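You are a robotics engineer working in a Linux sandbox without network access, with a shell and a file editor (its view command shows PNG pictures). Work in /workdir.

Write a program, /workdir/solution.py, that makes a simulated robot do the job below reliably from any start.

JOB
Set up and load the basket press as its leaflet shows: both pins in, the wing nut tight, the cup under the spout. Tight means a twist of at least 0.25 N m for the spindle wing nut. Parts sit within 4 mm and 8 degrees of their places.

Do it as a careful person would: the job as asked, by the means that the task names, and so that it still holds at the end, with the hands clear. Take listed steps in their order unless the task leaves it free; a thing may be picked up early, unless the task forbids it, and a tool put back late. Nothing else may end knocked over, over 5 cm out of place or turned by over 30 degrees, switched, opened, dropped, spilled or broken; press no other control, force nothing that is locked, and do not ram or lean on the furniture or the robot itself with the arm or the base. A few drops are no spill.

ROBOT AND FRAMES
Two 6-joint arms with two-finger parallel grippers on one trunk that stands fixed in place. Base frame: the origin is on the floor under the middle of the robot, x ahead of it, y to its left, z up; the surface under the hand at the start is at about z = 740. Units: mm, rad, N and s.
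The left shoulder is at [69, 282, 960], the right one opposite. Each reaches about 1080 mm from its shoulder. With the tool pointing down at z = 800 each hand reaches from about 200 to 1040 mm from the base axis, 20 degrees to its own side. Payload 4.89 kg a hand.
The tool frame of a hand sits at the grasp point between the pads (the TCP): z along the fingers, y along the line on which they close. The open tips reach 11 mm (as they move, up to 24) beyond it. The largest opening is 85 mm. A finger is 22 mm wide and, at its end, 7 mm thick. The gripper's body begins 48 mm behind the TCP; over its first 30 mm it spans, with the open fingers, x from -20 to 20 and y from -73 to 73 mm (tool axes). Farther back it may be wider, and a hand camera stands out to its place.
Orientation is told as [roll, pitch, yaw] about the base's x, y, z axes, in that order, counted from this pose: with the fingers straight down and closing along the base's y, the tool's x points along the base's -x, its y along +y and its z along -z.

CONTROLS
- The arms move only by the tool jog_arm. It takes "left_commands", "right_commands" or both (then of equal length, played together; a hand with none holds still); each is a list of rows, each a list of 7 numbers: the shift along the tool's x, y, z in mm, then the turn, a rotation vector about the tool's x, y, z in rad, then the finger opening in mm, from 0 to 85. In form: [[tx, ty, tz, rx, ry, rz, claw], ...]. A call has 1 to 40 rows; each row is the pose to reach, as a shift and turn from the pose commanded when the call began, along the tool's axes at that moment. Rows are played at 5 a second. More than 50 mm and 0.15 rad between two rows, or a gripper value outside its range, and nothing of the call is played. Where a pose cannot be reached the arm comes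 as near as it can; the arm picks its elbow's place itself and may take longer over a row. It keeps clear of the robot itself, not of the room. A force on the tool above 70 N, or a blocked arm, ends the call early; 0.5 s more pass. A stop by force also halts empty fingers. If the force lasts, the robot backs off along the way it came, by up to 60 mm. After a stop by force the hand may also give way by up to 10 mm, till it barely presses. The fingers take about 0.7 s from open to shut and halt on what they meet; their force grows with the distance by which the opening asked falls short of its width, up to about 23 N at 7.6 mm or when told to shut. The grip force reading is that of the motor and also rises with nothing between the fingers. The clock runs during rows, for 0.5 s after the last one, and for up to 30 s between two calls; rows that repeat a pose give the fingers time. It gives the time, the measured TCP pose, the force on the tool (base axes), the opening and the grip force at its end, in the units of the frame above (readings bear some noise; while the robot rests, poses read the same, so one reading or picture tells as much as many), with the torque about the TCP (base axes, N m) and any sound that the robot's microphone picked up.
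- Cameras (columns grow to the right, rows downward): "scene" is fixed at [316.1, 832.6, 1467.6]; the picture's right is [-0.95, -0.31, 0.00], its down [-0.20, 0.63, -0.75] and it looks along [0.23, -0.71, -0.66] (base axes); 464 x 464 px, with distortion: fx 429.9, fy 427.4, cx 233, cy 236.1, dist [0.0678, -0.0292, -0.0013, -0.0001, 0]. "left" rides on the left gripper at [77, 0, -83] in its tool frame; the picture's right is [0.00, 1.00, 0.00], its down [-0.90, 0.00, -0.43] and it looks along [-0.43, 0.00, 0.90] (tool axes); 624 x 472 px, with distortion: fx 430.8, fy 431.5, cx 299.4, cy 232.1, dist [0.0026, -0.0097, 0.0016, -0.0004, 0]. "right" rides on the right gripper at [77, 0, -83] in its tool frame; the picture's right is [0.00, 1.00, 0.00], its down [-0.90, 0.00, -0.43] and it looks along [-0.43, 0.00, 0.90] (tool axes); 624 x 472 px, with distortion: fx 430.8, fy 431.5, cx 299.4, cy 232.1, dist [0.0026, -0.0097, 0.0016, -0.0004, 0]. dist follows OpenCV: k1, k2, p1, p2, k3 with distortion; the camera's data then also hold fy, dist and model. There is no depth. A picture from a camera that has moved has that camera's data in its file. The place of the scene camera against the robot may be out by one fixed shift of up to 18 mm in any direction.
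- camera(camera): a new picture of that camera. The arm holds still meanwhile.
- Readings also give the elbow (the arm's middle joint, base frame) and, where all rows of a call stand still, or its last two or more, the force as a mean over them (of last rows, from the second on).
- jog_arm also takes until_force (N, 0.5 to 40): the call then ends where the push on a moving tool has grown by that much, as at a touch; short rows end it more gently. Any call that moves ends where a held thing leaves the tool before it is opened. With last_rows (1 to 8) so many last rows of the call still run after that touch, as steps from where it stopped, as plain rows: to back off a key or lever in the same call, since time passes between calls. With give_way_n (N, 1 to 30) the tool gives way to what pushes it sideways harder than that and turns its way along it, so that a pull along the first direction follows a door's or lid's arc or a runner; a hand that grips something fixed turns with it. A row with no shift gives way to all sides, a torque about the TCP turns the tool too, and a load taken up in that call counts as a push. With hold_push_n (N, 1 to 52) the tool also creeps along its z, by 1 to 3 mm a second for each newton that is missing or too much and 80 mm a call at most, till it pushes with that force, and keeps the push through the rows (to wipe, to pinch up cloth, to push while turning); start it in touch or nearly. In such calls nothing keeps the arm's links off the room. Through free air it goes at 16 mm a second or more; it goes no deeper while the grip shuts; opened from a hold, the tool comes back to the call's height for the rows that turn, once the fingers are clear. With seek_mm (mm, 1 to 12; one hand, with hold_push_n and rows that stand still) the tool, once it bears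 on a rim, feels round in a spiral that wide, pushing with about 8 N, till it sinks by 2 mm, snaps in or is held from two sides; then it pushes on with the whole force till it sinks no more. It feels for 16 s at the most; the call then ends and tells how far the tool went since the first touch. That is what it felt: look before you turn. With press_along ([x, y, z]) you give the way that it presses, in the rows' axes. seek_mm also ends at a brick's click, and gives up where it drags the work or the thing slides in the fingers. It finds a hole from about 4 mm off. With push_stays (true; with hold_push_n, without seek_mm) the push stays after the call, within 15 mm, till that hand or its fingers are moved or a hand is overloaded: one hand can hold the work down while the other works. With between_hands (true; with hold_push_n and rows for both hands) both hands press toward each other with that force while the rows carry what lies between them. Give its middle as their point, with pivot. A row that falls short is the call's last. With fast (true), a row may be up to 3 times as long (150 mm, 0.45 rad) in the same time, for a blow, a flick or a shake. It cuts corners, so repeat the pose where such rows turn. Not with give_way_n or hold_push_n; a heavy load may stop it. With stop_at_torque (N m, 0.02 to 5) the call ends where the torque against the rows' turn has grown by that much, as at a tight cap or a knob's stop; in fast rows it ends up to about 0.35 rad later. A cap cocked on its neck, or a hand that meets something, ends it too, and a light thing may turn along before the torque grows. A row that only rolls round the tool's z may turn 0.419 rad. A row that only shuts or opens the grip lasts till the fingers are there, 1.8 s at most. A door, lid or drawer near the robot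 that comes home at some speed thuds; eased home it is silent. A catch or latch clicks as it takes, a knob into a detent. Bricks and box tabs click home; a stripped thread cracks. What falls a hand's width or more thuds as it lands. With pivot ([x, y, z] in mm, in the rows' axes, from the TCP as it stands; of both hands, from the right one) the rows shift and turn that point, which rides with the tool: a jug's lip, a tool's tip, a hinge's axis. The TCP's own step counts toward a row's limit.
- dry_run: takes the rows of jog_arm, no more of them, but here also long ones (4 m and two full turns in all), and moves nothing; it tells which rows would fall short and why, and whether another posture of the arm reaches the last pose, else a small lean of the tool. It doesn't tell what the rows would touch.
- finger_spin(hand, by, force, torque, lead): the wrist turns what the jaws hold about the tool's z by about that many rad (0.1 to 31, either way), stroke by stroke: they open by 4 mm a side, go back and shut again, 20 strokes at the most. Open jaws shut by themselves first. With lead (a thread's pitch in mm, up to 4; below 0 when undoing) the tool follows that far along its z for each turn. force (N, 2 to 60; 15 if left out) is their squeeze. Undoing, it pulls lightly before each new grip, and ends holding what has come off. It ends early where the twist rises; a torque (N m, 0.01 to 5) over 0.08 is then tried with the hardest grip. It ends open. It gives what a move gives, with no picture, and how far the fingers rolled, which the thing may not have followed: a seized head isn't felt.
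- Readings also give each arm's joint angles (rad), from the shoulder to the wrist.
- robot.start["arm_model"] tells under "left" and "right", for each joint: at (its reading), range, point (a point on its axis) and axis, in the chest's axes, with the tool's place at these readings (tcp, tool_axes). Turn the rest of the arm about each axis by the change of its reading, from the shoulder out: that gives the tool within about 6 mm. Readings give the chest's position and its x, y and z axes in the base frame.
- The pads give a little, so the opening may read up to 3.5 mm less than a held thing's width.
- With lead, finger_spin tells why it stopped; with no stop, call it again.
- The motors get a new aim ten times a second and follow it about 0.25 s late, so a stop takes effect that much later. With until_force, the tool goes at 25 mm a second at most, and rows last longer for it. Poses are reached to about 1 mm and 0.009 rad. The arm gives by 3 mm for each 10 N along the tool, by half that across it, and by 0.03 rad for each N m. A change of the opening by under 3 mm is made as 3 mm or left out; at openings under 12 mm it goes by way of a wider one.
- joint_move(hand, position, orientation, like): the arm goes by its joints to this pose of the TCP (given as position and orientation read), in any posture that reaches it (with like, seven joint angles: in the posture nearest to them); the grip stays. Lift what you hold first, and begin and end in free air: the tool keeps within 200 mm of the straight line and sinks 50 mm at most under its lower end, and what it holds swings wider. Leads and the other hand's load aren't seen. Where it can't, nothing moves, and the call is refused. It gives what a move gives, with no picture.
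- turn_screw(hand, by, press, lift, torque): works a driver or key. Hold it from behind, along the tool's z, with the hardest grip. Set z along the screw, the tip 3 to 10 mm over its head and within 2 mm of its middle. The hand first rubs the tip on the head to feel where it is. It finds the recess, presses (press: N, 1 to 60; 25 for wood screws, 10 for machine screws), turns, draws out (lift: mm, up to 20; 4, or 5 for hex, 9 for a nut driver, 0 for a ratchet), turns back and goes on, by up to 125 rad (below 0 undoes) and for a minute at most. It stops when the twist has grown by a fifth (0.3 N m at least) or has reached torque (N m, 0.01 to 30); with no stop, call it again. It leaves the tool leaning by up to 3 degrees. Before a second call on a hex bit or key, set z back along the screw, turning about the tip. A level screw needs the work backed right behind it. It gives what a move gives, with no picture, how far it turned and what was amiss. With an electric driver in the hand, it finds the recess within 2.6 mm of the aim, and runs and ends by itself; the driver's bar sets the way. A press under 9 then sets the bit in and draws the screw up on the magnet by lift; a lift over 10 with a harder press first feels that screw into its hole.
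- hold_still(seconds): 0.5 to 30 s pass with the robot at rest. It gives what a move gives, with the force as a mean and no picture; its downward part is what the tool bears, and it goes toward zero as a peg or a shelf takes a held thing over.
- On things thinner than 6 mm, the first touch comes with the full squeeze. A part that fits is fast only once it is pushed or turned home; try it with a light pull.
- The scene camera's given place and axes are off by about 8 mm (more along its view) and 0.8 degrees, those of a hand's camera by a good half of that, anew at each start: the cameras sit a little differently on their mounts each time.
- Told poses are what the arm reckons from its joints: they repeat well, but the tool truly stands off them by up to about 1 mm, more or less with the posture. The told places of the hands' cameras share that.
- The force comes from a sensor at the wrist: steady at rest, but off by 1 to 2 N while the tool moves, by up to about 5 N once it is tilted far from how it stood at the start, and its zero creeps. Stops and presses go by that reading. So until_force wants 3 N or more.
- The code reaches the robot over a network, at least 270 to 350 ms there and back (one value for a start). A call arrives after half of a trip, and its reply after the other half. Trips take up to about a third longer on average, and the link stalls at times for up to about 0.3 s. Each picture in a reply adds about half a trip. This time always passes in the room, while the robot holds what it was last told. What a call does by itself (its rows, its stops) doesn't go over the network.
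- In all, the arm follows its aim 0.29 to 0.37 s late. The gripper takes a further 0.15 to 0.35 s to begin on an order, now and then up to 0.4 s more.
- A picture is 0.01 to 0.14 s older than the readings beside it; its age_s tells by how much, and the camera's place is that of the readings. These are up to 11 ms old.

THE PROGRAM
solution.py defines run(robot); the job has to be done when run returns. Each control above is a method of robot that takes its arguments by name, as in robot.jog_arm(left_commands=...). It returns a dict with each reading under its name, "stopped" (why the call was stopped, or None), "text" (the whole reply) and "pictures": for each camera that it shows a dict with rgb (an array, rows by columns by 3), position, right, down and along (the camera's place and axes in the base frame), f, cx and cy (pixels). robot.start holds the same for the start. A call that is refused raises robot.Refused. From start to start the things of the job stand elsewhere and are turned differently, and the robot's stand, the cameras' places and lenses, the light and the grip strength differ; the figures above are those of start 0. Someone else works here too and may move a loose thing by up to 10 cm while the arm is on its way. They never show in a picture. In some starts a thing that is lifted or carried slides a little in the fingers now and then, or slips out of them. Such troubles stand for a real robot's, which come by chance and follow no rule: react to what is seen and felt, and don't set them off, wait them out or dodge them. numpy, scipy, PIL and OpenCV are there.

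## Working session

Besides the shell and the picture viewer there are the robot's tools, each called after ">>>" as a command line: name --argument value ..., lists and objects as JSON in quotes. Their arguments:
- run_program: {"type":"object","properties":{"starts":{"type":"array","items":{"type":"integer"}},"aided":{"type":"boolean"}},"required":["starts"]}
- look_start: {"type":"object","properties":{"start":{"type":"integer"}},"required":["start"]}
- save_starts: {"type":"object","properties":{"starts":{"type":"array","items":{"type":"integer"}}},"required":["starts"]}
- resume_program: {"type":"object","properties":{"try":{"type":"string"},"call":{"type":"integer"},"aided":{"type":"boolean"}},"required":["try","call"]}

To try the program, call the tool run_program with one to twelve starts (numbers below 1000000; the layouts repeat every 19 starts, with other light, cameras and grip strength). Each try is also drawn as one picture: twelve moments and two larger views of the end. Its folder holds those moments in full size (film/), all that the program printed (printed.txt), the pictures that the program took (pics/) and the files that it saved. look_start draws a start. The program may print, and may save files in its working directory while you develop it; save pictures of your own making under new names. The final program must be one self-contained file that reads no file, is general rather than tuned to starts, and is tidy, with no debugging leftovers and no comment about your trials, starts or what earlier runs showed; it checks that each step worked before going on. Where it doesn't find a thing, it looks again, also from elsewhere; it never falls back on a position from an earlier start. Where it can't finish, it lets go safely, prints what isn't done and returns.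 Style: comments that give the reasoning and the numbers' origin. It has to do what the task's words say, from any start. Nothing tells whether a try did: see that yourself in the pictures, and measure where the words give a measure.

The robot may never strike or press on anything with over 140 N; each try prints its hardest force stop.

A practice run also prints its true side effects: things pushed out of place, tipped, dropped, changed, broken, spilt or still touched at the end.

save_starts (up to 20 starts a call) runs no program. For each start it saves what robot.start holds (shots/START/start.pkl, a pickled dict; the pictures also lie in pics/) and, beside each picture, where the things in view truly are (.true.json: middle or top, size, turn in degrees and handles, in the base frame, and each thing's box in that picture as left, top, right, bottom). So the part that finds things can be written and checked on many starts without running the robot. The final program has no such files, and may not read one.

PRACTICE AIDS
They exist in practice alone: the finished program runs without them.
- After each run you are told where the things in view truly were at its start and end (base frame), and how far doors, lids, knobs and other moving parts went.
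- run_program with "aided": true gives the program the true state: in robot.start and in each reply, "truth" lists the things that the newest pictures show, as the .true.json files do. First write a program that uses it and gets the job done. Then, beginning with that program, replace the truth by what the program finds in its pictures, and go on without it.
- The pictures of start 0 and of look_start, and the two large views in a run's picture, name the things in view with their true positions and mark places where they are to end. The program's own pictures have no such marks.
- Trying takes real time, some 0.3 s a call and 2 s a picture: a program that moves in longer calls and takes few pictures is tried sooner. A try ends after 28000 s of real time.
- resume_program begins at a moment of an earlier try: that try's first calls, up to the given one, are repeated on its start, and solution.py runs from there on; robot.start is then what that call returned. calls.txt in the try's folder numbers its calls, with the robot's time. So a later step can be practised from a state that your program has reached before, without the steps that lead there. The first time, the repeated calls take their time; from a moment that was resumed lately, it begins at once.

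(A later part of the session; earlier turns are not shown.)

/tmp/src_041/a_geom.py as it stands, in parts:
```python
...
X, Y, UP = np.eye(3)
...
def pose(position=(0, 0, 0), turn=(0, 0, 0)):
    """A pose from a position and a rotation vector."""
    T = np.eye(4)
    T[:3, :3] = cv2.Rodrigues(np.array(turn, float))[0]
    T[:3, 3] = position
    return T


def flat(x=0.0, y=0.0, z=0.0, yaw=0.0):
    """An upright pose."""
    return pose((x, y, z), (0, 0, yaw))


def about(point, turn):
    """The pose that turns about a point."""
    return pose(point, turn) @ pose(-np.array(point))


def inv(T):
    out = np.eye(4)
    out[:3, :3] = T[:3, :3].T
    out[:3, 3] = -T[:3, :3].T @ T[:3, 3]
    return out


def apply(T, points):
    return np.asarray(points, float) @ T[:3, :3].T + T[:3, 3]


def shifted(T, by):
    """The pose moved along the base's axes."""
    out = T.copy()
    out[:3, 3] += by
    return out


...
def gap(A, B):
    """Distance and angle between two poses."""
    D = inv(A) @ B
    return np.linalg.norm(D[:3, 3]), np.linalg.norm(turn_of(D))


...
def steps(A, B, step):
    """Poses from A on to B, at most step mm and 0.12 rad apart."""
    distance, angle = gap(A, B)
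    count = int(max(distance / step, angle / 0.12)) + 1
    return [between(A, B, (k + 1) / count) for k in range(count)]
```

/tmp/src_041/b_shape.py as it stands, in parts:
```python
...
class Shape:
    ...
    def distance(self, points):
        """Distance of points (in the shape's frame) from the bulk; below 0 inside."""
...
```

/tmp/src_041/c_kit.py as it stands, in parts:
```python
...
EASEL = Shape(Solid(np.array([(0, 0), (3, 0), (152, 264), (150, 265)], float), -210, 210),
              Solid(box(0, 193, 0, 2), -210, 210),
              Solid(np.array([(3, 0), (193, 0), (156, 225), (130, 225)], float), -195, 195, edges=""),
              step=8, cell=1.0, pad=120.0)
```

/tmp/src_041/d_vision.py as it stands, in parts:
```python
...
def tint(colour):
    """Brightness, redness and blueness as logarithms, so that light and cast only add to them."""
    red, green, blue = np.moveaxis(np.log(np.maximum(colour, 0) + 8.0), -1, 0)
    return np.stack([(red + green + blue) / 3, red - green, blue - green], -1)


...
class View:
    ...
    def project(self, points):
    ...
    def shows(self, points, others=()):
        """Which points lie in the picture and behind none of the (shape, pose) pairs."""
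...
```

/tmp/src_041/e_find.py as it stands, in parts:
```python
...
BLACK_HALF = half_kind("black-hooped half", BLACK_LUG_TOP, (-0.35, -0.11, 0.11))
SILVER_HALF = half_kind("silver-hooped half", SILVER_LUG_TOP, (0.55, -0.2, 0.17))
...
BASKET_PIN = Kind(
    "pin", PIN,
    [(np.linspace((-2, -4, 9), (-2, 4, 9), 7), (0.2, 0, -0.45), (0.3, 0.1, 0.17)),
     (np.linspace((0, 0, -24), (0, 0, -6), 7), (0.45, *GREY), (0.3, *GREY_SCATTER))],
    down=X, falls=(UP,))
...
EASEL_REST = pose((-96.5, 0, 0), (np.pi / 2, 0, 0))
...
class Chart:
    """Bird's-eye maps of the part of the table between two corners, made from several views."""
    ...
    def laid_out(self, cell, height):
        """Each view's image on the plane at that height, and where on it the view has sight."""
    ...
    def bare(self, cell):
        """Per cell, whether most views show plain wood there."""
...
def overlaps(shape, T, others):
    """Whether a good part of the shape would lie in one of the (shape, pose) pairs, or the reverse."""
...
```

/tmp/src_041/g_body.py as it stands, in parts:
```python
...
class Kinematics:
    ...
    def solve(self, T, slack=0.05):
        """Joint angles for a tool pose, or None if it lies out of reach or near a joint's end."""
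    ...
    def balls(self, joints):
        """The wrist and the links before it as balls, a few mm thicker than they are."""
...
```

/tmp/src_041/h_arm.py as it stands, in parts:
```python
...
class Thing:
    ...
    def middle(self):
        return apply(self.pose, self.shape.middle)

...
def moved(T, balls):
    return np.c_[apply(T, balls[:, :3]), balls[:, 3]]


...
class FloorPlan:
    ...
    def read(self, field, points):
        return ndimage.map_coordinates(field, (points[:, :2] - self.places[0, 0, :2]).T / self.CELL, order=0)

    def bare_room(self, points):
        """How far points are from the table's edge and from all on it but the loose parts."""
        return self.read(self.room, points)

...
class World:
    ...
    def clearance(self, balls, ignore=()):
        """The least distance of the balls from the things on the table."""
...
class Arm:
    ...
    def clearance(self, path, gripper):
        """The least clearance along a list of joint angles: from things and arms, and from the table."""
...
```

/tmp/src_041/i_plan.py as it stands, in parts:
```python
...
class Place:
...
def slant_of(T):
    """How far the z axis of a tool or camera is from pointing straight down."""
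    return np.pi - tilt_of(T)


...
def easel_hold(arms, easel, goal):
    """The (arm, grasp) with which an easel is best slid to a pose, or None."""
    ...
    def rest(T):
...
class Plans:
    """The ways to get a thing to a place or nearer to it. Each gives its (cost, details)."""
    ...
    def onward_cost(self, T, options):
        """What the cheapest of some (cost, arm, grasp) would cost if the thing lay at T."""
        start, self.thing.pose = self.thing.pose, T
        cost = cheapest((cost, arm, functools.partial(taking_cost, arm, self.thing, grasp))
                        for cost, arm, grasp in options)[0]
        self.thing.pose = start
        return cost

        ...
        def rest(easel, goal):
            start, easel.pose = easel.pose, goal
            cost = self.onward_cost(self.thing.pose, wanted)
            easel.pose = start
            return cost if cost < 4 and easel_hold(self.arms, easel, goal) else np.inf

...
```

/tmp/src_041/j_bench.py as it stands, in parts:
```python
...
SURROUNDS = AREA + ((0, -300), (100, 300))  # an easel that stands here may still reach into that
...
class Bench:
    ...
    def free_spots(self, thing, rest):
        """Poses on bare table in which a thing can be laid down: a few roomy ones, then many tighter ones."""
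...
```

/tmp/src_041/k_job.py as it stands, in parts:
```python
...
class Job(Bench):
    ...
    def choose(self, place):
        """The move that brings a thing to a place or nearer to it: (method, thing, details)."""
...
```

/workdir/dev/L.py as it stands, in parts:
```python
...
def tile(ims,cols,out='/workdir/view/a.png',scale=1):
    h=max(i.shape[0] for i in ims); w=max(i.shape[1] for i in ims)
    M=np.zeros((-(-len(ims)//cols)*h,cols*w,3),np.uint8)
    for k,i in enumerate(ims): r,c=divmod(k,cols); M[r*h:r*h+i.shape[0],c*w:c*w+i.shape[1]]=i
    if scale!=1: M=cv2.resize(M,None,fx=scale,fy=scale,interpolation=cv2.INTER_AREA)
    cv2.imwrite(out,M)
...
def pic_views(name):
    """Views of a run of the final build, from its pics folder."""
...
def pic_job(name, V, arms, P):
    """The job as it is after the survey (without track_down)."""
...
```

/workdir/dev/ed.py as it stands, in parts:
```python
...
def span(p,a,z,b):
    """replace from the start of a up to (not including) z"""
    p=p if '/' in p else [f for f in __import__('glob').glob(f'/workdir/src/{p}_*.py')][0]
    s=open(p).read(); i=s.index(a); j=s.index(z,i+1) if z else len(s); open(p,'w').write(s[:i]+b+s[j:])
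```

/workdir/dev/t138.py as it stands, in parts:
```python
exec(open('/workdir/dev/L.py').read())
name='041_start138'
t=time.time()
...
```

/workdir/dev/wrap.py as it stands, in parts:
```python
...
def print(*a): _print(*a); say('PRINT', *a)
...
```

```bash
cd /workdir; cat src/h_arm.py; grep -n "class FloorPlan" -A45 src/e_find.py
```

```text
# --------------------------------------------------------------------------------------
# Moving: what stands in the way, and arms that go round it.
# --------------------------------------------------------------------------------------
FAR = 40.0  # clearances are only worked out up to this
TRAVEL_MARGIN = 15.0
TALLEST = 290.0  # nothing on the table is taller than a leaflet on its easel


class Trouble(Exception):
    """A step did not work out; the caller may try it another way."""


class Stuck(Exception):
    """The job cannot go on."""


class Surprise(Trouble):
    """The hand felt something else than it should have, near a point."""

    def __init__(self, point, message):
        super().__init__(message)
        self.point = point


class Lost(Surprise):
    """A thing is no longer where it was thought to be."""

    def __init__(self, thing, message):
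        super().__init__(thing.middle, message)
        self.thing = thing


class Thing:
    """Something on the table, with the pose at which it was last seen or left."""

    def __init__(self, shape, T, kind=None, margin=0.0):
        self.shape, self.pose, self.kind, self.margin = shape, T, kind, margin
        self.place = None  # the place in the press that it fills

    @property
    def middle(self):
        return apply(self.pose, self.shape.middle)

    def balls(self):
        points = self.shape.points[::len(self.shape.points) // 200 + 1]
        return np.c_[points, np.zeros(len(points))]


def moved(T, balls):
    return np.c_[apply(T, balls[:, :3]), balls[:, 3]]


def ball_gap(a, b):
    return (cdist(a[:, :3], b[:, :3]) - a[:, 3:] - b[:, 3]).min()


class FloorPlan:
    """Where the table is bare, apart from the known things on it."""
    CELL = 4.0

    def __init__(self, chart, things):
        self.places, bare = chart.grid(self.CELL), chart.bare(self.CELL)
        for thing in things:
            if thing.kind:  # a part will go, with its shadow and what it hides
                bare |= np.linalg.norm((self.places - thing.middle)[..., :2], axis=2) < thing.shape.radius + 12
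        # Specks of a few cells come from the wood's grain and from the rims of shadows.
        self.room, foreign = self.distances(ndimage.median_filter(~bare, 3)), ndimage.median_filter(~bare, 5)
        for thing in things:
            if not thing.kind:
                feet = apply(inv(thing.pose), self.places[foreign])
                foreign[foreign] = thing.shape.distance(feet) > 50
        self.broad = self.distances(self.distances(~foreign) > 35) - 35

    def distances(self, cells):
        """How far each place is from the marked cells, and from the plan's border."""
        return ndimage.distance_transform_edt(np.pad(~cells, 1))[1:-1, 1:-1] * self.CELL

    def read(self, field, points):
        return ndimage.map_coordinates(field, (points[:, :2] - self.places[0, 0, :2]).T / self.CELL, order=0)

    def bare_room(self, points):
        """How far points are from the table's edge and from all on it but the loose parts."""
        return self.read(self.room, points)

    def broad_room(self, points):
        """How far points are from unknown things that are over 70 mm wide."""
        return self.read(self.broad, points)


class World:
    def __init__(self, table):
        self.table = table
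        self.unseen = TALLEST  # the height of what may stand on the table without being known
        self.things, self.press = [], None
        self.floor_plan = None
        self.failed, self.fixed = [], []  # the grasps that did not work, and the easels that did not slide
        self.slack, self.leeway = 0.12, 0.0  # rad kept from the joints' ends; mm added to each clearance

    @contextlib.contextmanager
    def lenient(self, leeway):
        """Use up the reserve that plans keep, so that a part's slight slide does not undo one."""
        before, self.slack, self.leeway = (self.slack, self.leeway), 0.05, leeway
        try:
            yield
        finally:
            self.slack, self.leeway = before

    def headroom(self, balls):
        """The least height of the balls over the table, and over what may stand on it unseen."""
        balls = balls[balls[:, 0] > 200]  # the shoulders stay behind this, and no part lies there
        heights = self.unseen
        if self.unseen and self.floor_plan:  # a foreign thing with a broad foot may be a stand with rods
            heights = np.where(self.floor_plan.broad_room(balls) < balls[:, 3] + TRAVEL_MARGIN, TALLEST, heights)
        return (balls[:, 2] - balls[:, 3] - self.table - heights).min(initial=FAR)

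    def clearance(self, balls, ignore=()):
        """The least distance of the balls from the things on the table."""
        points, radii = balls[:, :3], balls[:, 3]
        least = FAR
        for thing in self.things:
            if thing not in ignore:
                near = np.linalg.norm(points - thing.middle, axis=1) - radii < thing.shape.radius + FAR
                if near.any():
                    distance = thing.shape.distance(apply(inv(thing.pose), points[near]))
                    least = min(least, (distance - radii[near]).min() - thing.margin)
        return least

    def raised(self, shape, T):
        """A fitted pose, moved up as far as the shape would reach into the table there."""
        return shifted(T, max(0.0, self.table - apply(T, shape.points)[:, 2].min()) * UP)

    def bulk(self, ignore=()):
        return [(thing.shape, thing.pose) for thing in self.things if thing not in ignore]

    def easels(self):
        return [(shape, T) for shape, T in self.bulk() if shape is EASEL]


class Arm:
    def __init__(self, robot, side, world):
        self.robot, self.side, self.world = robot, side, world
        self.outward = 1 if side == "left" else -1
        chest = pose(robot.start["chest position"])
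        chest[:3, :3] = np.array(robot.start["chest axes"]).T
        self.kinematics = Kinematics(robot.start["arm_model"][side], chest, self.outward)
        self.lens, self.other = Lens(), None
        self.held, self.hold, self.grasp = None, None, None  # hold: its pose in the tool's frame
        self.note(robot.start)
        self.told_aim, self.asked_opening = self.told, WIDE  # what was last commanded
        self.mount = inv(self.told) @ View(robot.start["pictures"][side], self.lens, self.screws).told
        self.aside = flat(340, self.outward * 600, TABLE + 400) @ TOOL_DOWN  # where it waits for the other
        self.parked = self.body(self.kinematics.solve(self.aside))
        self.rng = np.random.default_rng(1)

    # ---- readings and pictures
    def note(self, reply):
        def reading(name):
            return np.array(reply[f"{self.side}_{name}"], float)

        turn = Rotation.from_euler("xyz", reading("orientation")).as_rotvec()
        self.told = pose(reading("position"), turn) @ TOOL_DOWN
        self.joints = reading("joint angles")[[0, 1, 3, 4, 5, 6]]
        self.screws = self.kinematics.screws(self.joints)
        self.torque, self.opening, self.stopped = reading("wrist_torque"), float(reading("opening")), reply["stopped"]
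        if self.held:
            self.held.pose = self.tool @ self.hold

    @property
    def tool(self):
        return self.lens.correction(self.screws) @ self.told

    @property
    def aim(self):
        return self.lens.correction(self.screws) @ self.told_aim

    def fingers(self):
        return [(FINGER, self.tool @ T) for T in finger_poses(min(self.opening, WIDE))]

    def look(self):
        picture = self.robot.camera(camera=self.side)["pictures"][self.side]
        return View(picture, self.lens, self.screws, self.fingers() + self.other.fingers())

    def aimed(self, target, distance, heading=0.0, slant=0.0):
        """The tool pose from which the camera sees the target, slanting by that much toward heading."""
        camera = flat(*target, heading) @ pose(turn=(0, -slant, 0)) @ TOOL_DOWN @ flat(z=-distance, yaw=np.pi / 2)
        return camera @ inv(self.mount @ self.lens.offset)

    def downward(self):
        """The way down, along the tool's axes."""
        return [float(-part) for part in self.aim[2, :3]]

    # ---- plain moves
    def send(self, poses, opening=None, **options):
        """Play tool poses as rows; returns why it stopped early, if it did."""
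        if opening is not None:
            self.asked_opening = float(np.clip(opening, 0, WIDE))
        poses = list(poses)
        while poses:
            rows = []
            while poses and len(rows) < 40:
                step = inv(self.aim) @ poses[0]
                if rows and np.linalg.norm(turn_of(step)) > 3.1416:  # a rotation vector wraps at pi
                    break
                rows.append([*map(float, step[:3, 3]), *map(float, turn_of(step)), self.asked_opening])
                last = self.told_aim @ pose(rows[-1][:3], rows[-1][3:6])
                poses.pop(0)
            try:
                reply = self.robot.jog_arm(**{f"{self.side}_commands": rows}, **options)
            except self.robot.Refused as reason:
                raise Trouble(f"a move was refused ({reason})") from None
            self.note(reply)
            self.other.note(reply)
            self.told_aim = self.told if self.stopped or "hold_push_n" in options else last
            if self.held and (self.opening < self.grasp.width / 2 or "left the tool" in str(self.stopped)):
                thing, self.held = self.held, None
                raise Lost(thing, f"the {thing.kind.name} slipped out of the fingers")
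            if self.stopped:
                break
        return self.stopped

    def line(self, goal, step=25.0, opening=None, **options):
        return self.send(steps(self.aim, goal, step), opening, **options)

    def rise(self, *heights):
        """Go straight up through these heights, one row each."""
        self.send([shifted(self.aim, height * UP) for height in heights])

    def grip(self, opening):
        self.send([self.aim] * 2, opening)

    # ---- planned moves
    def body(self, joints):
        """The arm and its hand as balls, for the other arm to keep off."""
        hand = moved(self.kinematics.tool(joints), gripper_balls(round(self.opening)))
        return np.vstack([*self.kinematics.balls(joints), hand[::2]])

    def clearance(self, path, gripper):
        """The least clearance along a list of joint angles: from things and arms, and from the table."""
        other, balls, least = self.other.body(self.other.joints), [], FAR
        for joints in path:
            wrist, links = self.kinematics.balls(joints)
            hand = moved(self.kinematics.tool(joints), gripper)
            balls.append(np.vstack([hand, wrist, links]))
            least = min(least, ball_gap(hand[hand[:, 3] > 8], links), ball_gap(balls[-1], other))
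        balls = np.vstack(balls)
        return np.array([min(least, self.world.clearance(balls, [self.held])), self.world.headroom(balls)])

    def room(self, T, opening, ignore=()):
        """The clearance at one tool pose, with the other arm parked; the tips may near the table."""
        world, joints = self.world, self.kinematics.solve(T, self.world.slack)
        hand = moved(T, gripper_balls(round(opening)))
        if joints is None or hand[:, 2].min() < world.table + 0.4:
            return -np.inf
        wrist, links = self.kinematics.balls(joints)
        bulky = hand[hand[:, 3] > 8]
        body = np.vstack([bulky, wrist, links])
        return world.leeway + min(ball_gap(bulky, links) - 10, ball_gap(body, self.other.parked) - FAR,
                                  world.headroom(body), world.clearance(np.vstack([hand, wrist, links]), ignore))

    def sweep(self, start, end, step, turn):
        """Joint angles from start to end, so close that the tool moves by step and turn at most."""
        tools = [self.kinematics.tool(joints) for joints in np.linspace(start, end, 7)]
        count = 6 * max(max(d / step, a / turn) for d, a in map(gap, tools, tools[1:]))
        return np.linspace(start, end, int(count) + 2)

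    def route(self, goal, opening):
        """A short chain of joint angles to the goal that keeps clear of everything."""
        solve = self.kinematics.solve
        gripper = gripper_balls(round(self.opening))
        if self.held:
            gripper = np.vstack([gripper, moved(self.hold, self.held.balls())])
        elif abs(opening - self.opening) > 5:
            gripper = np.vstack([gripper, gripper_balls(round(opening))])
        ends = [self.joints, solve(goal, slack=0.0)]
        if ends[1] is None:
            raise Trouble("a pose lies out of reach")
        # A leg that begins or ends in a tight place may stay as tight.
        margins = [np.minimum(TRAVEL_MARGIN, self.clearance([end], gripper) - 1) for end in ends]
        if margins[1].min() < -5:
            raise Trouble("a pose is not clear")
        nodes, blocked, free = list(ends), set(), set()
        for scatter in (0, 0.15, 0.3, 0.5):
            # Waypoints: raised, and where the reach gives out drawn in toward the shoulder.
            for share, rise in itertools.product((0, 0.5, 1), (50, 110, 180, 260, 340)):
                T = self.kinematics.tool(ends[0] + share * (ends[1] - ends[0]) + self.rng.normal(size=6) * scatter)
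                back = unit((self.kinematics.base - T[:3, 3]) * (1, 1, 0))
                options = (solve(shifted(T, rise * UP + pull * back)) for pull in (0, 60, 130, 220))
                joints = next((option for option in options if option is not None), None)
                if joints is not None and self.clearance([joints], gripper).min() > TRAVEL_MARGIN:
                    nodes.append(joints)
            places = np.array([self.kinematics.tool(joints)[:3, 3] for joints in nodes])
            costs = cdist(places, places) + 60 * cdist(nodes, nodes) + 30
            if margins[0][1] < 0:  # a hand that is down among unseen things leaves upward
                blocked |= {(0, k) for k in np.flatnonzero(unit(places - places[0])[:, 2] < 0.6)}
            while chain := cheapest_chain(costs, blocked):
                for leg in zip(chain, chain[1:]):
                    if leg not in free:
                        margin = np.min([(TRAVEL_MARGIN,) * 2] + [margins[k] for k in leg if k < 2], axis=0)
                        path = self.sweep(nodes[leg[0]], nodes[leg[1]], 15, 0.12)
                        if (self.clearance(path, gripper) < margin).any():
                            blocked.add(leg)
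                            break
                        free.add(leg)
                else:
                    return [nodes[k] for k in chain]
        raise Trouble("no clear way")

    def travel(self, goal, opening=None):
        # Rows count from the commanded pose, which is not told after a stop. In free air the
        # reading stands for it.
        self.told_aim = self.told
        opening = self.asked_opening if opening is None else opening
        chain = self.route(goal, opening)
        step = 30 if self.held else 45  # a row may be 50 mm and 0.15 rad
        path = np.vstack([self.sweep(a, b, step, 0.13)[1:] for a, b in zip(chain, chain[1:])])
        poses = [self.aim] + [self.kinematics.tool(joints) for joints in path]
        # Ease in and out.
        poses = [between(poses[0], poses[1], 0.35)] + poses[1:-1] + [between(poses[-2], goal, 0.7), goal, goal]
        self.send(poses, opening)
        if self.stopped or gap(self.tool, goal)[0] > 12:
            raise Trouble(f"the {self.side} arm did not get there ({self.stopped})")
        self.told_aim = self.told


def cheapest_chain(costs, blocked):
    """Dijkstra from node 0 to node 1, leaving out the blocked legs."""
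    queue, done = [(0.0, (0,))], set()
    while queue:
        cost, chain = heapq.heappop(queue)
        here = chain[-1]
        if here == 1:
            return chain
        if here not in done:
            done.add(here)
            for there in range(len(costs)):
                if there not in done and (here, there) not in blocked:
                    heapq.heappush(queue, (cost + costs[here, there], chain + (there,)))
    return None
```

```bash
cd /workdir; cat > dev/t138b.py <<'E'
exec(open('/workdir/dev/L.py').read())
name='041_start138'
V,arms,P,s=pic_views(name)
job=pic_job(name,V,arms,P); w=job.world
def put(th,pl): th.place,pl.thing,pl.done=pl,th,True; th.pose=w.press.pose@pl.pose
for th in w.things:
    if th.kind is BLACK_HALF: put(th,job.places[0])
    if th.kind is SILVER_HALF: put(th,job.places[1])
pins=[t for t in w.things if t.kind is BASKET_PIN]
put(pins[1],job.places[2]); pin=pins[0]
for a in job.arms: a.joints=a.kinematics.solve(a.aside) if hasattr(a,'joints') else None
place=job.places[3]
pl=Plans(job.arms,pin,place,job.free_spots(pin,pin.kind.rest))
for way in (Plans.direct,Plans.way_round,Plans.hand_over,Plans.drag,Plans.make_way):
    t=time.time(); c,d=way(pl); print(way.__name__,c,round(time.time()-t,1))
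print('takings',[(round(c,2),a.side) for c,a,g in pl.takings][:10]); print('givings',[(round(c,2),a.side,round(np.degrees(slant_of(pin.kind.rest@g.tool)))) for c,a,g in pl.givings])
print('wanted',len(pl.wanted), pl.onward_cost(pin.pose,[(g.cost,a,g) for a,g in pl.holds]))
E
python dev/t138b.py
```

```text
direct inf 0.0
way_round inf 1.0
hand_over inf 0.6
drag inf 0.4
make_way inf 0.4
takings []
givings [(np.float64(2.36), 'left', 34), (np.float64(2.39), 'left', 27), (np.float64(2.49), 'left', 20), (np.float64(2.83), 'left', 45), (np.float64(4.4), 'left', 54), (np.float64(5.26), 'right', 54), (np.float64(7.12), 'left', 54), (np.float64(8.01), 'right', 54), (np.float64(8.34), 'left', 45), (np.float64(11.14), 'left', 34), (np.float64(13.47), 'left', 27), (np.float64(15.66), 'left', 20)]
wanted 52 inf
```

```bash
cd /workdir; cat >> dev/t138b.py <<'E'
world=w
for easel in [t for t in w.things if t.shape is EASEL][1:]:
  for x, y, turn in itertools.product((-100, -60, 0, 60, 100), (-70, 0, 70), (-0.3, 0, 0.3)):
    way = steps(easel.pose, easel.pose @ inv(EASEL_REST) @ flat(x, y, yaw=turn) @ EASEL_REST, 15)
    swept = np.vstack([moved(T, easel.balls()) for T in way])
    beyond = (swept[:, 2] < world.table + 30) & (EASEL.distance(apply(inv(easel.pose), swept[:, :3])) > 30)
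    c=world.clearance(swept,[easel]); br=world.floor_plan.bare_room(swept[beyond])
    start,easel.pose=easel.pose,way[-1]; m=easel.middle; cost=pl.onward_cost(pin.pose,pl.wanted); easel.pose=start
    print(x,y,turn,m[:2],round(c),(br<=0).sum(),round(cost,2),bool(easel_hold(job.arms,easel,way[-1])), swept[beyond][br<=0][:2,:2].ravel())
fp=w.floor_plan
im=np.dstack([(fp.room>0)*200]*3).astype(np.uint8)
for t in w.things:
    for p in apply(t.pose,t.balls()[:,:3]):
        i,j=((p[:2]-fp.places[0,0,:2])/4).astype(int)
        if 0<=i<im.shape[0] and 0<=j<im.shape[1]: im[i,j]=(0,0,255)
cv2.imwrite('/workdir/view/a.png',cv2.resize(im[::-1,::-1],None,fx=2.4,fy=2.4,interpolation=cv2.INTER_NEAREST))
E
python dev/t138b.py | tail -46
```

```text
wanted 52 inf
-100 -70 -0.3 [ 870.57 -590.  ] -2 35 inf True [ 898.34 -800.07  898.34 -800.07]
-100 -70 0 [ 870.57 -590.  ] -2 110 inf True [ 898.72 -846.68  900.22 -842.65]
-100 -70 0.3 [ 870.57 -590.  ] -2 148 inf True [ 898.38 -845.91  898.38 -845.91]
-100 0 -0.3 [ 870.52 -660.  ] -2 79 inf True [ 897.48 -815.59  897.48 -815.59]
-100 0 0 [ 870.52 -660.  ] 2 121 inf True [ 908.23 -870.02  893.   -870.01]
-100 0 0.3 [ 870.52 -660.  ] 0 150 inf True [ 910.7  -861.24  895.53 -862.53]
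-100 70 -0.3 [ 870.47 -730.  ] 3 252 0.32 True [ 878.49 -907.72  863.38 -905.89]
-100 70 0 [ 870.47 -730.  ] 7 278 0.58 True [ 898.69 -893.35  883.46 -893.34]
-100 70 0.3 [ 870.47 -730.  ] 33 198 0.78 True [ 910.69 -881.24  895.52 -882.53]
-60 -70 -0.3 [ 830.57 -589.97] -2 0 inf True []
-60 -70 0 [ 830.57 -589.97] -7 28 inf True [ 899.68 -830.02  901.19 -825.98]
-60 -70 0.3 [ 830.57 -589.97] -2 54 inf True [ 909.87 -831.92  894.74 -833.62]
-60 0 -0.3 [ 830.52 -659.97] -2 4 inf True [ 947.81 -607.55  944.94 -606.66]
-60 0 0 [ 830.52 -659.97] 2 34 inf True [ 910.37 -870.03  895.15 -870.02]
-60 0 0.3 [ 830.52 -659.97] 30 65 inf True [ 912.81 -857.29  897.69 -859.1 ]
-60 70 -0.3 [ 830.47 -729.97] 16 148 0.58 True [ 862.66 -905.44  847.54 -903.72]
-60 70 0 [ 830.47 -729.97] 27 156 0.78 True [ 891.06 -900.01  875.84 -900.  ]
-60 70 0.3 [ 830.47 -729.97] 40 123 1.17 True [ 912.79 -885.29  897.67 -887.1 ]
0 -70 -0.3 [ 770.57 -589.93] -2 0 inf True []
0 -70 0 [ 770.57 -589.93] -2 0 inf True []
0 -70 0.3 [ 770.57 -589.93] -2 6 inf True [ 898.8  -810.9   899.59 -806.67]
0 0 -0.3 [ 770.52 -659.93] 9 0 inf True []
0 0 0 [ 770.52 -659.93] 40 0 inf True []
0 0 0.3 [ 770.52 -659.93] 29 22 inf True [ 904.26 -847.12  889.34 -850.14]
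0 70 -0.3 [ 770.47 -729.93] 35 118 1.17 True [ 830.98 -895.92  836.58 -910.27]
0 70 0 [ 770.47 -729.93] 40 72 1.17 True [ 865.34 -912.    850.12 -911.98]
0 70 0.3 [ 770.47 -729.93] 40 58 0.97 True [ 694.34 -901.92  904.23 -893.79]
60 -70 -0.3 [ 710.57 -589.89] -2 2 inf True [ 605.24 -603.74  605.24 -603.74]
60 -70 0 [ 710.57 -589.89] -1 0 inf True []
60 -70 0.3 [ 710.57 -589.89] 9 0 4.31 True []
60 0 -0.3 [ 710.52 -659.89] 40 17 inf True [ 624.4  -856.62  628.51 -854.04]
60 0 0 [ 710.52 -659.89] 40 11 inf True [ 637.87 -869.84  637.87 -865.8 ]
60 0 0.3 [ 710.52 -659.89] 35 4 0.25 True [ 607.98 -600.5   607.98 -600.5 ]
60 70 -0.3 [ 710.47 -729.89] 40 148 1.17 True [ 818.37 -892.75  642.59 -879.42]
60 70 0 [ 710.47 -729.89] 40 124 1.17 True [ 839.64 -899.98  824.41 -899.97]
60 70 0.3 [ 710.47 -729.89] 40 59 0.25 True [ 674.34 -901.91  766.68 -903.33]
100 -70 -0.3 [ 670.57 -589.86] -2 15 1.0 True [ 592.54 -817.87  593.14 -813.87]
100 -70 0 [ 670.57 -589.86] 9 9 0.25 True [ 640.55 -846.51  607.4  -592.96]
100 -70 0.3 [ 670.57 -589.86] 7 6 0.25 True [ 580.92 -516.53  580.92 -516.53]
100 0 -0.3 [ 670.52 -659.86] 40 38 inf True [ 632.61 -861.91  632.91 -857.88]
100 0 0 [ 670.52 -659.86] 40 31 0.25 True [ 631.01 -869.83  631.02 -865.79]
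100 0 0.3 [ 670.52 -659.86] 36 23 0.25 True [ 621.02 -654.44  611.4  -590.55]
100 70 -0.3 [ 670.47 -729.86] 40 189 1.17 True [ 640.76 -877.59  641.   -873.56]
100 70 0 [ 670.47 -729.86] 40 166 0.25 True [ 816.8  -893.29  640.52 -893.17]
100 70 0.3 [ 670.47 -729.86] 40 101 0.25 True [ 687.5  -902.61  659.53 -905.75]
```

View /workdir/view/a.png

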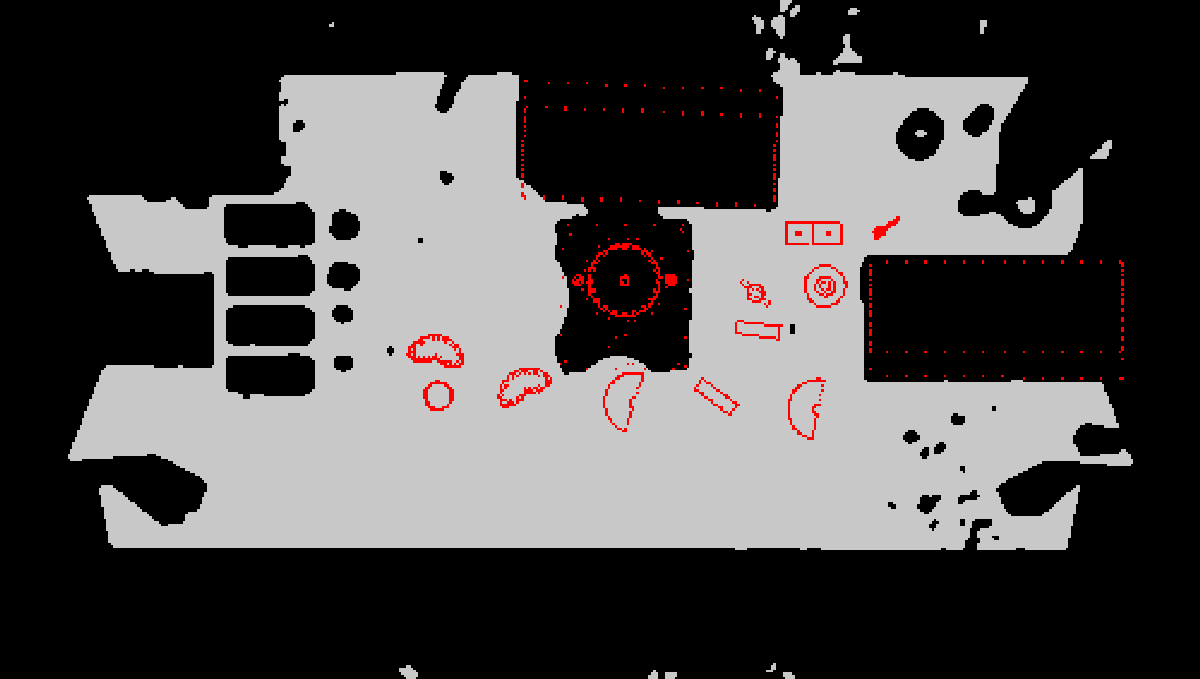

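```bash
cd /workdir; grep -n "def bare" -B2 -A28 src/e_find.py; grep -n "def learn_wood" -A32 src/*.py | cut -d- -f3- | head -60; python - <<'E'
exec(open('/workdir/dev/L.py').read())
V,arms,P,s=pic_views('041_start138')
ims=[]
for v in V[:22]:
    if v.shows(np.array([[600,-600,740.]]),[])[0]:
        im=np.clip(v.image,0,255).astype(np.uint8)[...,::-1].copy()
        for p in v.project(np.array([[607,-600,740.],[621,-654,740],[581,-516,740]])): cv2.circle(im,tuple(int(a) for a in p),12,(0,255,0),1)
        ims.append(im)
print(len(ims)); tile(ims[:4],2)
E
```

```text
241-                   key=lambda pair: pair[1] * covered([pair[0] @ inv(EASEL_REST)])[0])[0]
242-
243:    def bare(self, cell):
244-        """Per cell, whether most views show plain wood there."""
245-        odd, plain = 0, 0
246-        for view, (colour, seen) in zip(self.views, self.laid_out(cell, 0)):
247-            tints = tint(colour) - view.lens.wood
248-            slope = np.hypot(*np.gradient(tints[..., 0]))
249-            strange = (np.abs(tints[..., 1:]).max(2) > 0.09) | (slope > 0.1)
250-            odd, plain = odd + seen * strange, plain + seen * ~strange
251-        return plain > odd
252-
253-
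254-def overlaps(shape, T, others):
255-    """Whether a good part of the shape would lie in one of the (shape, pose) pairs, or the reverse."""
256-    def sunk(distances):
257-        return (distances < -1.5).mean() > 0.1 or (distances < 2).mean() > 0.5
258-
259-    return any(sunk(a.distance(apply(D, b.points[::5])))
260-               for other, U in others
261-               if np.linalg.norm(apply(T, shape.middle) - apply(U, other.middle)) < shape.radius + other.radius
262-               for a, b, D in ((shape, other, inv(T) @ U), (other, shape, inv(U) @ T)))
263-
264-
265-def learn_wood(views, table):
266-    """Note each camera's tint of the table, which fills most of what it sees."""
267-    spots = np.array([(x, y, table) for x in range(400, 900, 10) for y in range(-450, 450, 10)])
268-    for lens in {view.lens for view in views}:
269-        seen = [view.sample(view.project(spots)[None])[0][view.shows(spots)] for view in views if view.lens is lens]
270-        lens.wood = tint(np.median(np.vstack(seen), 0))
271-
src/e_find.py:265:def learn_wood(views, table):
    """Note each camera's tint of the table, which fills most of what it sees."""
    spots = np.array([(x, y, table) for x in range(400, 900, 10) for y in range(-450, 450, 10)])
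    for lens in {view.lens for view in views}:
        seen = [view.sample(view.project(spots)[None])[0][view.shows(spots)] for view in views if view.lens is lens]
        lens.wood = tint(np.median(np.vstack(seen), 0))


2
```

View /workdir/view/a.png

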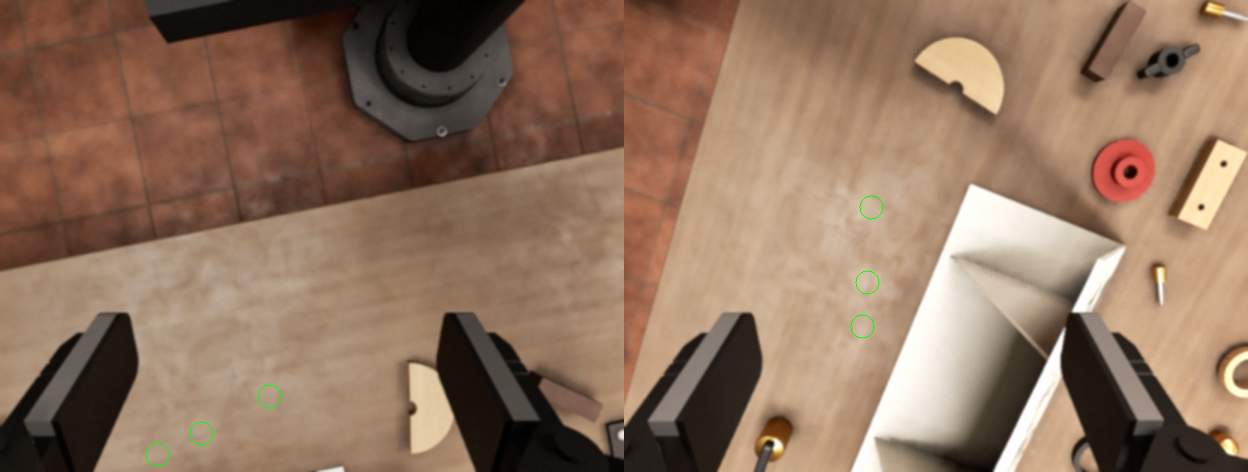

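```bash
cd /workdir; cat dev/ed.py; ls dev/surv | head -50; grep -n "\.bare(" src/*.py; grep -n "^def tint" -A8 src/*.py; python - <<'E'
exec(open('/workdir/dev/ed.py').read())
span('e','    def bare(self, cell):','def overlaps(','''    def bare(self, cell):
        """Per cell, whether most views show plain wood there."""
        faint, sharp = 0, 0
        for view, (colour, seen) in zip(self.views, self.laid_out(cell, 0)):
            tints = tint(colour) - view.lens.wood
            hue, edge = np.abs(tints[..., 1:]).max(2), np.hypot(*np.gradient(tints[..., 0])) > 0.1
            faint = faint + seen * np.where((hue > 0.09) | edge, 1, -1)
            sharp = sharp + seen * np.where((hue > 0.18) | edge, 1, -1)
        # The lamps' sheen is a little off the wood's colour too, but it has no outline.
        return ~ndimage.binary_propagation(sharp >= 0, mask=faint >= 0)


''')
E
sed -n 236,262p src/e_find.py
```

```text
def sub(p,a,b,n=1):
    p=p if '/' in p else [f for f in __import__('glob').glob(f'/workdir/src/{p}_*.py')][0]
    s=open(p).read(); assert a in s,(p,a); open(p,'w').write(s.replace(a,b,n))
def span(p,a,z,b):
    """replace from the start of a up to (not including) z"""
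    p=p if '/' in p else [f for f in __import__('glob').glob(f'/workdir/src/{p}_*.py')][0]
    s=open(p).read(); i=s.index(a); j=s.index(z,i+1) if z else len(s); open(p,'w').write(s[:i]+b+s[j:])
0.pkl
1.pkl
10.pkl
11.pkl
12.pkl
13.pkl
14.pkl
15.pkl
16.pkl
17.pkl
18.pkl
2.pkl
3.pkl
4.pkl
5.pkl
6.pkl
7.pkl
8.pkl
9.pkl
cal.pkl
floor0.pkl
floor1.pkl
floor10.pkl
floor11.pkl
floor12.pkl
floor13.pkl
floor14.pkl
floor15.pkl
floor16.pkl
floor17.pkl
floor18.pkl
floor2.pkl
floor3.pkl
floor4.pkl
floor5.pkl
floor6.pkl
floor7.pkl
floor8.pkl
floor9.pkl
plan0.pkl
plan1.pkl
plan12.pkl
plan14.pkl
plan17.pkl
plan18.pkl
plan2.pkl
plan5.pkl
plan6.pkl
plan8.pkl
src/h_arm.py:62:        self.places, bare = chart.grid(self.CELL), chart.bare(self.CELL)
src/d_vision.py:8:def tint(colour):
src/d_vision.py-9-    """Brightness, redness and blueness as logarithms, so that light and cast only add to them."""
src/d_vision.py-10-    red, green, blue = np.moveaxis(np.log(np.maximum(colour, 0) + 8.0), -1, 0)
src/d_vision.py-11-    return np.stack([(red + green + blue) / 3, red - green, blue - green], -1)
src/d_vision.py-12-
src/d_vision.py-13-
src/d_vision.py-14-class Lens:
src/d_vision.py-15-    """What a hand's told poses are off by, and how its camera sees the table.
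src/d_vision.py-16-
        if scores.max() < 700:  # pixels; the end of an easel at the border of one view has more
            return None
        # The outline hardly tells front from back; the edges do.
        return max((fit(EASEL, flat(*tries[scores.argmax()]) @ flat(yaw=turn) @ EASEL_REST, self.views,
                        (10, 10, 0.01, 1e-5, 1e-5, 0.05), self.others) for turn in (0, np.pi)),
                   key=lambda pair: pair[1] * covered([pair[0] @ inv(EASEL_REST)])[0])[0]

    def bare(self, cell):
        """Per cell, whether most views show plain wood there."""
        faint, sharp = 0, 0
        for view, (colour, seen) in zip(self.views, self.laid_out(cell, 0)):
            tints = tint(colour) - view.lens.wood
            hue, edge = np.abs(tints[..., 1:]).max(2), np.hypot(*np.gradient(tints[..., 0])) > 0.1
            faint = faint + seen * np.where((hue > 0.09) | edge, 1, -1)
            sharp = sharp + seen * np.where((hue > 0.18) | edge, 1, -1)
        # The lamps' sheen is a little off the wood's colour too, but it has no outline.
        return ~ndimage.binary_propagation(sharp >= 0, mask=faint >= 0)


def overlaps(shape, T, others):
    """Whether a good part of the shape would lie in one of the (shape, pose) pairs, or the reverse."""
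    def sunk(distances):
        return (distances < -1.5).mean() > 0.1 or (distances < 2).mean() > 0.5

    return any(sunk(a.distance(apply(D, b.points[::5])))
               for other, U in others
               if np.linalg.norm(apply(T, shape.middle) - apply(U, other.middle)) < shape.radius + other.radius
```

>>> save_starts --starts '[136,137,139,140,141,142,143,144,145,146,154]'

```text
shots/136: start.pkl, pics/000_scene.true.json, pics/000_right.true.json, pics/000_left.true.json
shots/137: start.pkl, pics/000_scene.true.json, pics/000_right.true.json, pics/000_left.true.json
shots/139: start.pkl, pics/000_scene.true.json, pics/000_right.true.json, pics/000_left.true.json
shots/140: start.pkl, pics/000_scene.true.json, pics/000_right.true.json, pics/000_left.true.json
shots/141: start.pkl, pics/000_scene.true.json, pics/000_right.true.json, pics/000_left.true.json
shots/142: start.pkl, pics/000_scene.true.json, pics/000_right.true.json, pics/000_left.true.json
shots/143: start.pkl, pics/000_scene.true.json, pics/000_right.true.json, pics/000_left.true.json
shots/144: start.pkl, pics/000_scene.true.json, pics/000_right.true.json, pics/000_left.true.json
shots/145: start.pkl, pics/000_scene.true.json, pics/000_right.true.json, pics/000_left.true.json
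shots/146: start.pkl, pics/000_scene.true.json, pics/000_right.true.json, pics/000_left.true.json
shots/154: start.pkl, pics/000_scene.true.json, pics/000_right.true.json, pics/000_left.true.json
```

```bash
cd /workdir; cat > dev/tfloor.py <<'E'
exec(open('/workdir/dev/L.py').read())
def old_bare(self, cell):
    odd, plain = 0, 0
    for view, (colour, seen) in zip(self.views, self.laid_out(cell, 0)):
        tints = tint(colour) - view.lens.wood
        slope = np.hypot(*np.gradient(tints[..., 0]))
        strange = (np.abs(tints[..., 1:]).max(2) > 0.09) | (slope > 0.1)
        odd, plain = odd + seen * strange, plain + seen * ~strange
    return plain > odd
ims=[]
for n in (138,136,137,139,140,141,142,143,144,145,146,154):
    name=f'041_start{n}'
    V,arms,P,s=pic_views(name); V=V[:22]
    es=[]
    while len(es)<4:
        T=Chart(V[:12],*SURROUNDS,P[2,3],[(EASEL,e) for e in es]).easel()
        if T is None: break
        es.append(T)
    ch=Chart(V,*SURROUNDS,P[2,3],[(EASEL,e) for e in es])
    o,nw=ndimage.median_filter(~old_bare(ch,4.),3),ndimage.median_filter(~ch.bare(4.),3)
    L=list(ch.laid_out(4.,0)); C=np.array([np.where(s[...,None],c,np.nan) for c,s in L])
    import warnings; warnings.simplefilter('ignore')
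    im=np.nan_to_num(np.nanmedian(C,0)).clip(0,255).astype(np.uint8)[...,::-1].copy()
    im[nw&~ndimage.binary_erosion(nw)]=(255,0,0); im[o&~nw]=(0,255,0)
    ims.append(im[::-1,::-1][30:235]); print(n,(o&~nw).sum(),(nw&~o).sum(),flush=True)
    del V,L,C,ch
tile(ims,3)
E
time python dev/tfloor.py
```

```text
138 237 0
136 78 0
137 106 0
139 324 0
140 511 0
141 70 0
142 382 0
143 523 0
144 393 0
145 55 0
146 122 0
154 121 0
real	3m53.790s
user	6m34.713s
sys	0m4.124s
```

View /workdir/view/a.png

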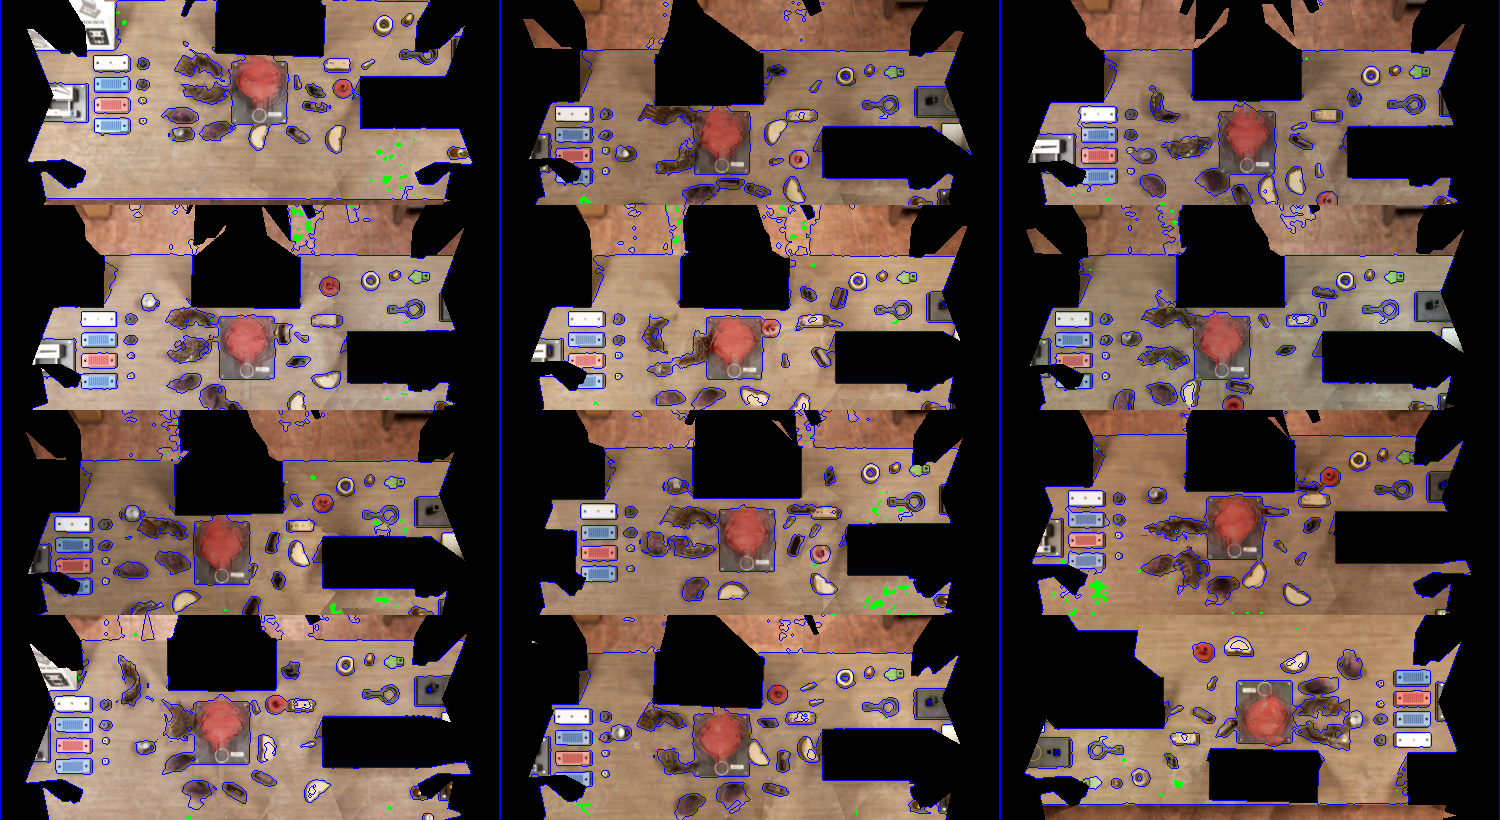

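```bash
cd /workdir; cat > dev/t138c.py <<'E'
exec(open('/workdir/dev/L.py').read())
name='041_start138'
V,arms,P,s=pic_views(name)
job=pic_job(name,V,arms,P); w=job.world
def put(th,pl): th.place,pl.thing,pl.done=pl,th,True; th.pose=w.press.pose@pl.pose
for th in w.things:
    if th.kind is BLACK_HALF: put(th,job.places[0])
    if th.kind is SILVER_HALF: put(th,job.places[1])
pins=[t for t in w.things if t.kind is BASKET_PIN]
put(pins[1],job.places[2]); pin=pins[0]
place=job.places[3]; home=pin.pose
rng=np.random.default_rng(0)
for k in range(26):
    while True:
        d=rng.uniform(-70,70,2)*(k>0); a=rng.uniform(-np.pi,np.pi)*(k>0)
        pin.pose=home; pin.pose=shifted(about(pin.middle,a*UP)@home,np.r_[d,0])
        if w.clearance(moved(pin.pose,pin.balls()),[pin])>8: break
    t=time.time()
    try:
        m,th,det=job.choose(place); r=m.__name__
        if r=='make_way': r+=f' {(det[1]-det[0].pose)[:2,3]} {gap(det[1],det[0].pose)[1]:.2f}'
    except Surprise as e: r=str(e)
    print(pin.middle[:2],round(np.degrees(a)),r,round(time.time()-t,1),flush=True)
E
time python dev/t138c.py
```

```text
[ 924.52 -477.02] 0 make_way [-64.29  28.56] 0.30 2.7
[ 939.45 -444.89] 16 make_way [-64.29  28.56] 0.30 2.6
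[ 985.43 -432.8 ] -179 no grasp was found for the pin 2.1
[ 974.56 -542.32] 83 no grasp was found for the pin 2.3
[ 879.12 -426.18] 15 move_over 2.4
[ 896.48 -487.85] -170 make_way [-64.29  28.56] 0.30 2.9
[ 940.68 -493.31] 179 no grasp was found for the pin 2.2
[ 991.84 -451.05] 54 no grasp was found for the pin 1.7
[ 950.91 -492.57] -131 no grasp was found for the pin 1.9
[ 955.53 -473.47] -68 no grasp was found for the pin 2.1
[ 904.62 -467.01] -64 make_way [-64.29  28.56] 0.30 2.9
[ 937.73 -499.71] -39 make_way [-64.29  28.56] 0.30 2.7
[ 979.16 -515.22] 44 no grasp was found for the pin 1.8
[ 888.04 -424.31] -159 move_over 2.2
[ 901.58 -525.98] -18 make_way [-64.29  28.56] 0.30 3.2
[ 966.01 -514.73] -161 no grasp was found for the pin 2.1
[ 911.16 -519.23] -147 no grasp was found for the pin 2.0
[ 935.77 -505.21] 62 make_way [-64.29  28.56] 0.30 2.4
[ 914.06 -460.19] 178 make_way [-64.29  28.56] 0.30 2.5
[ 987.38 -482.62] 93 no grasp was found for the pin 1.8
[ 924.16 -472.92] 103 make_way [-64.29  28.56] 0.30 2.5
[ 912.58 -444.19] 76 make_way [-64.29  28.56] 0.30 2.6
[ 985.01 -530.93] 82 no grasp was found for the pin 1.9
[ 984.36 -411.51] -175 move_over 1.5
[ 975.43 -409.66] 165 move_over 1.5
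[ 875.35 -410.85] 140 make_way [-64.29  28.56] 0.30 3.5
real	1m55.906s
user	2m9.537s
sys	0m1.505s
```

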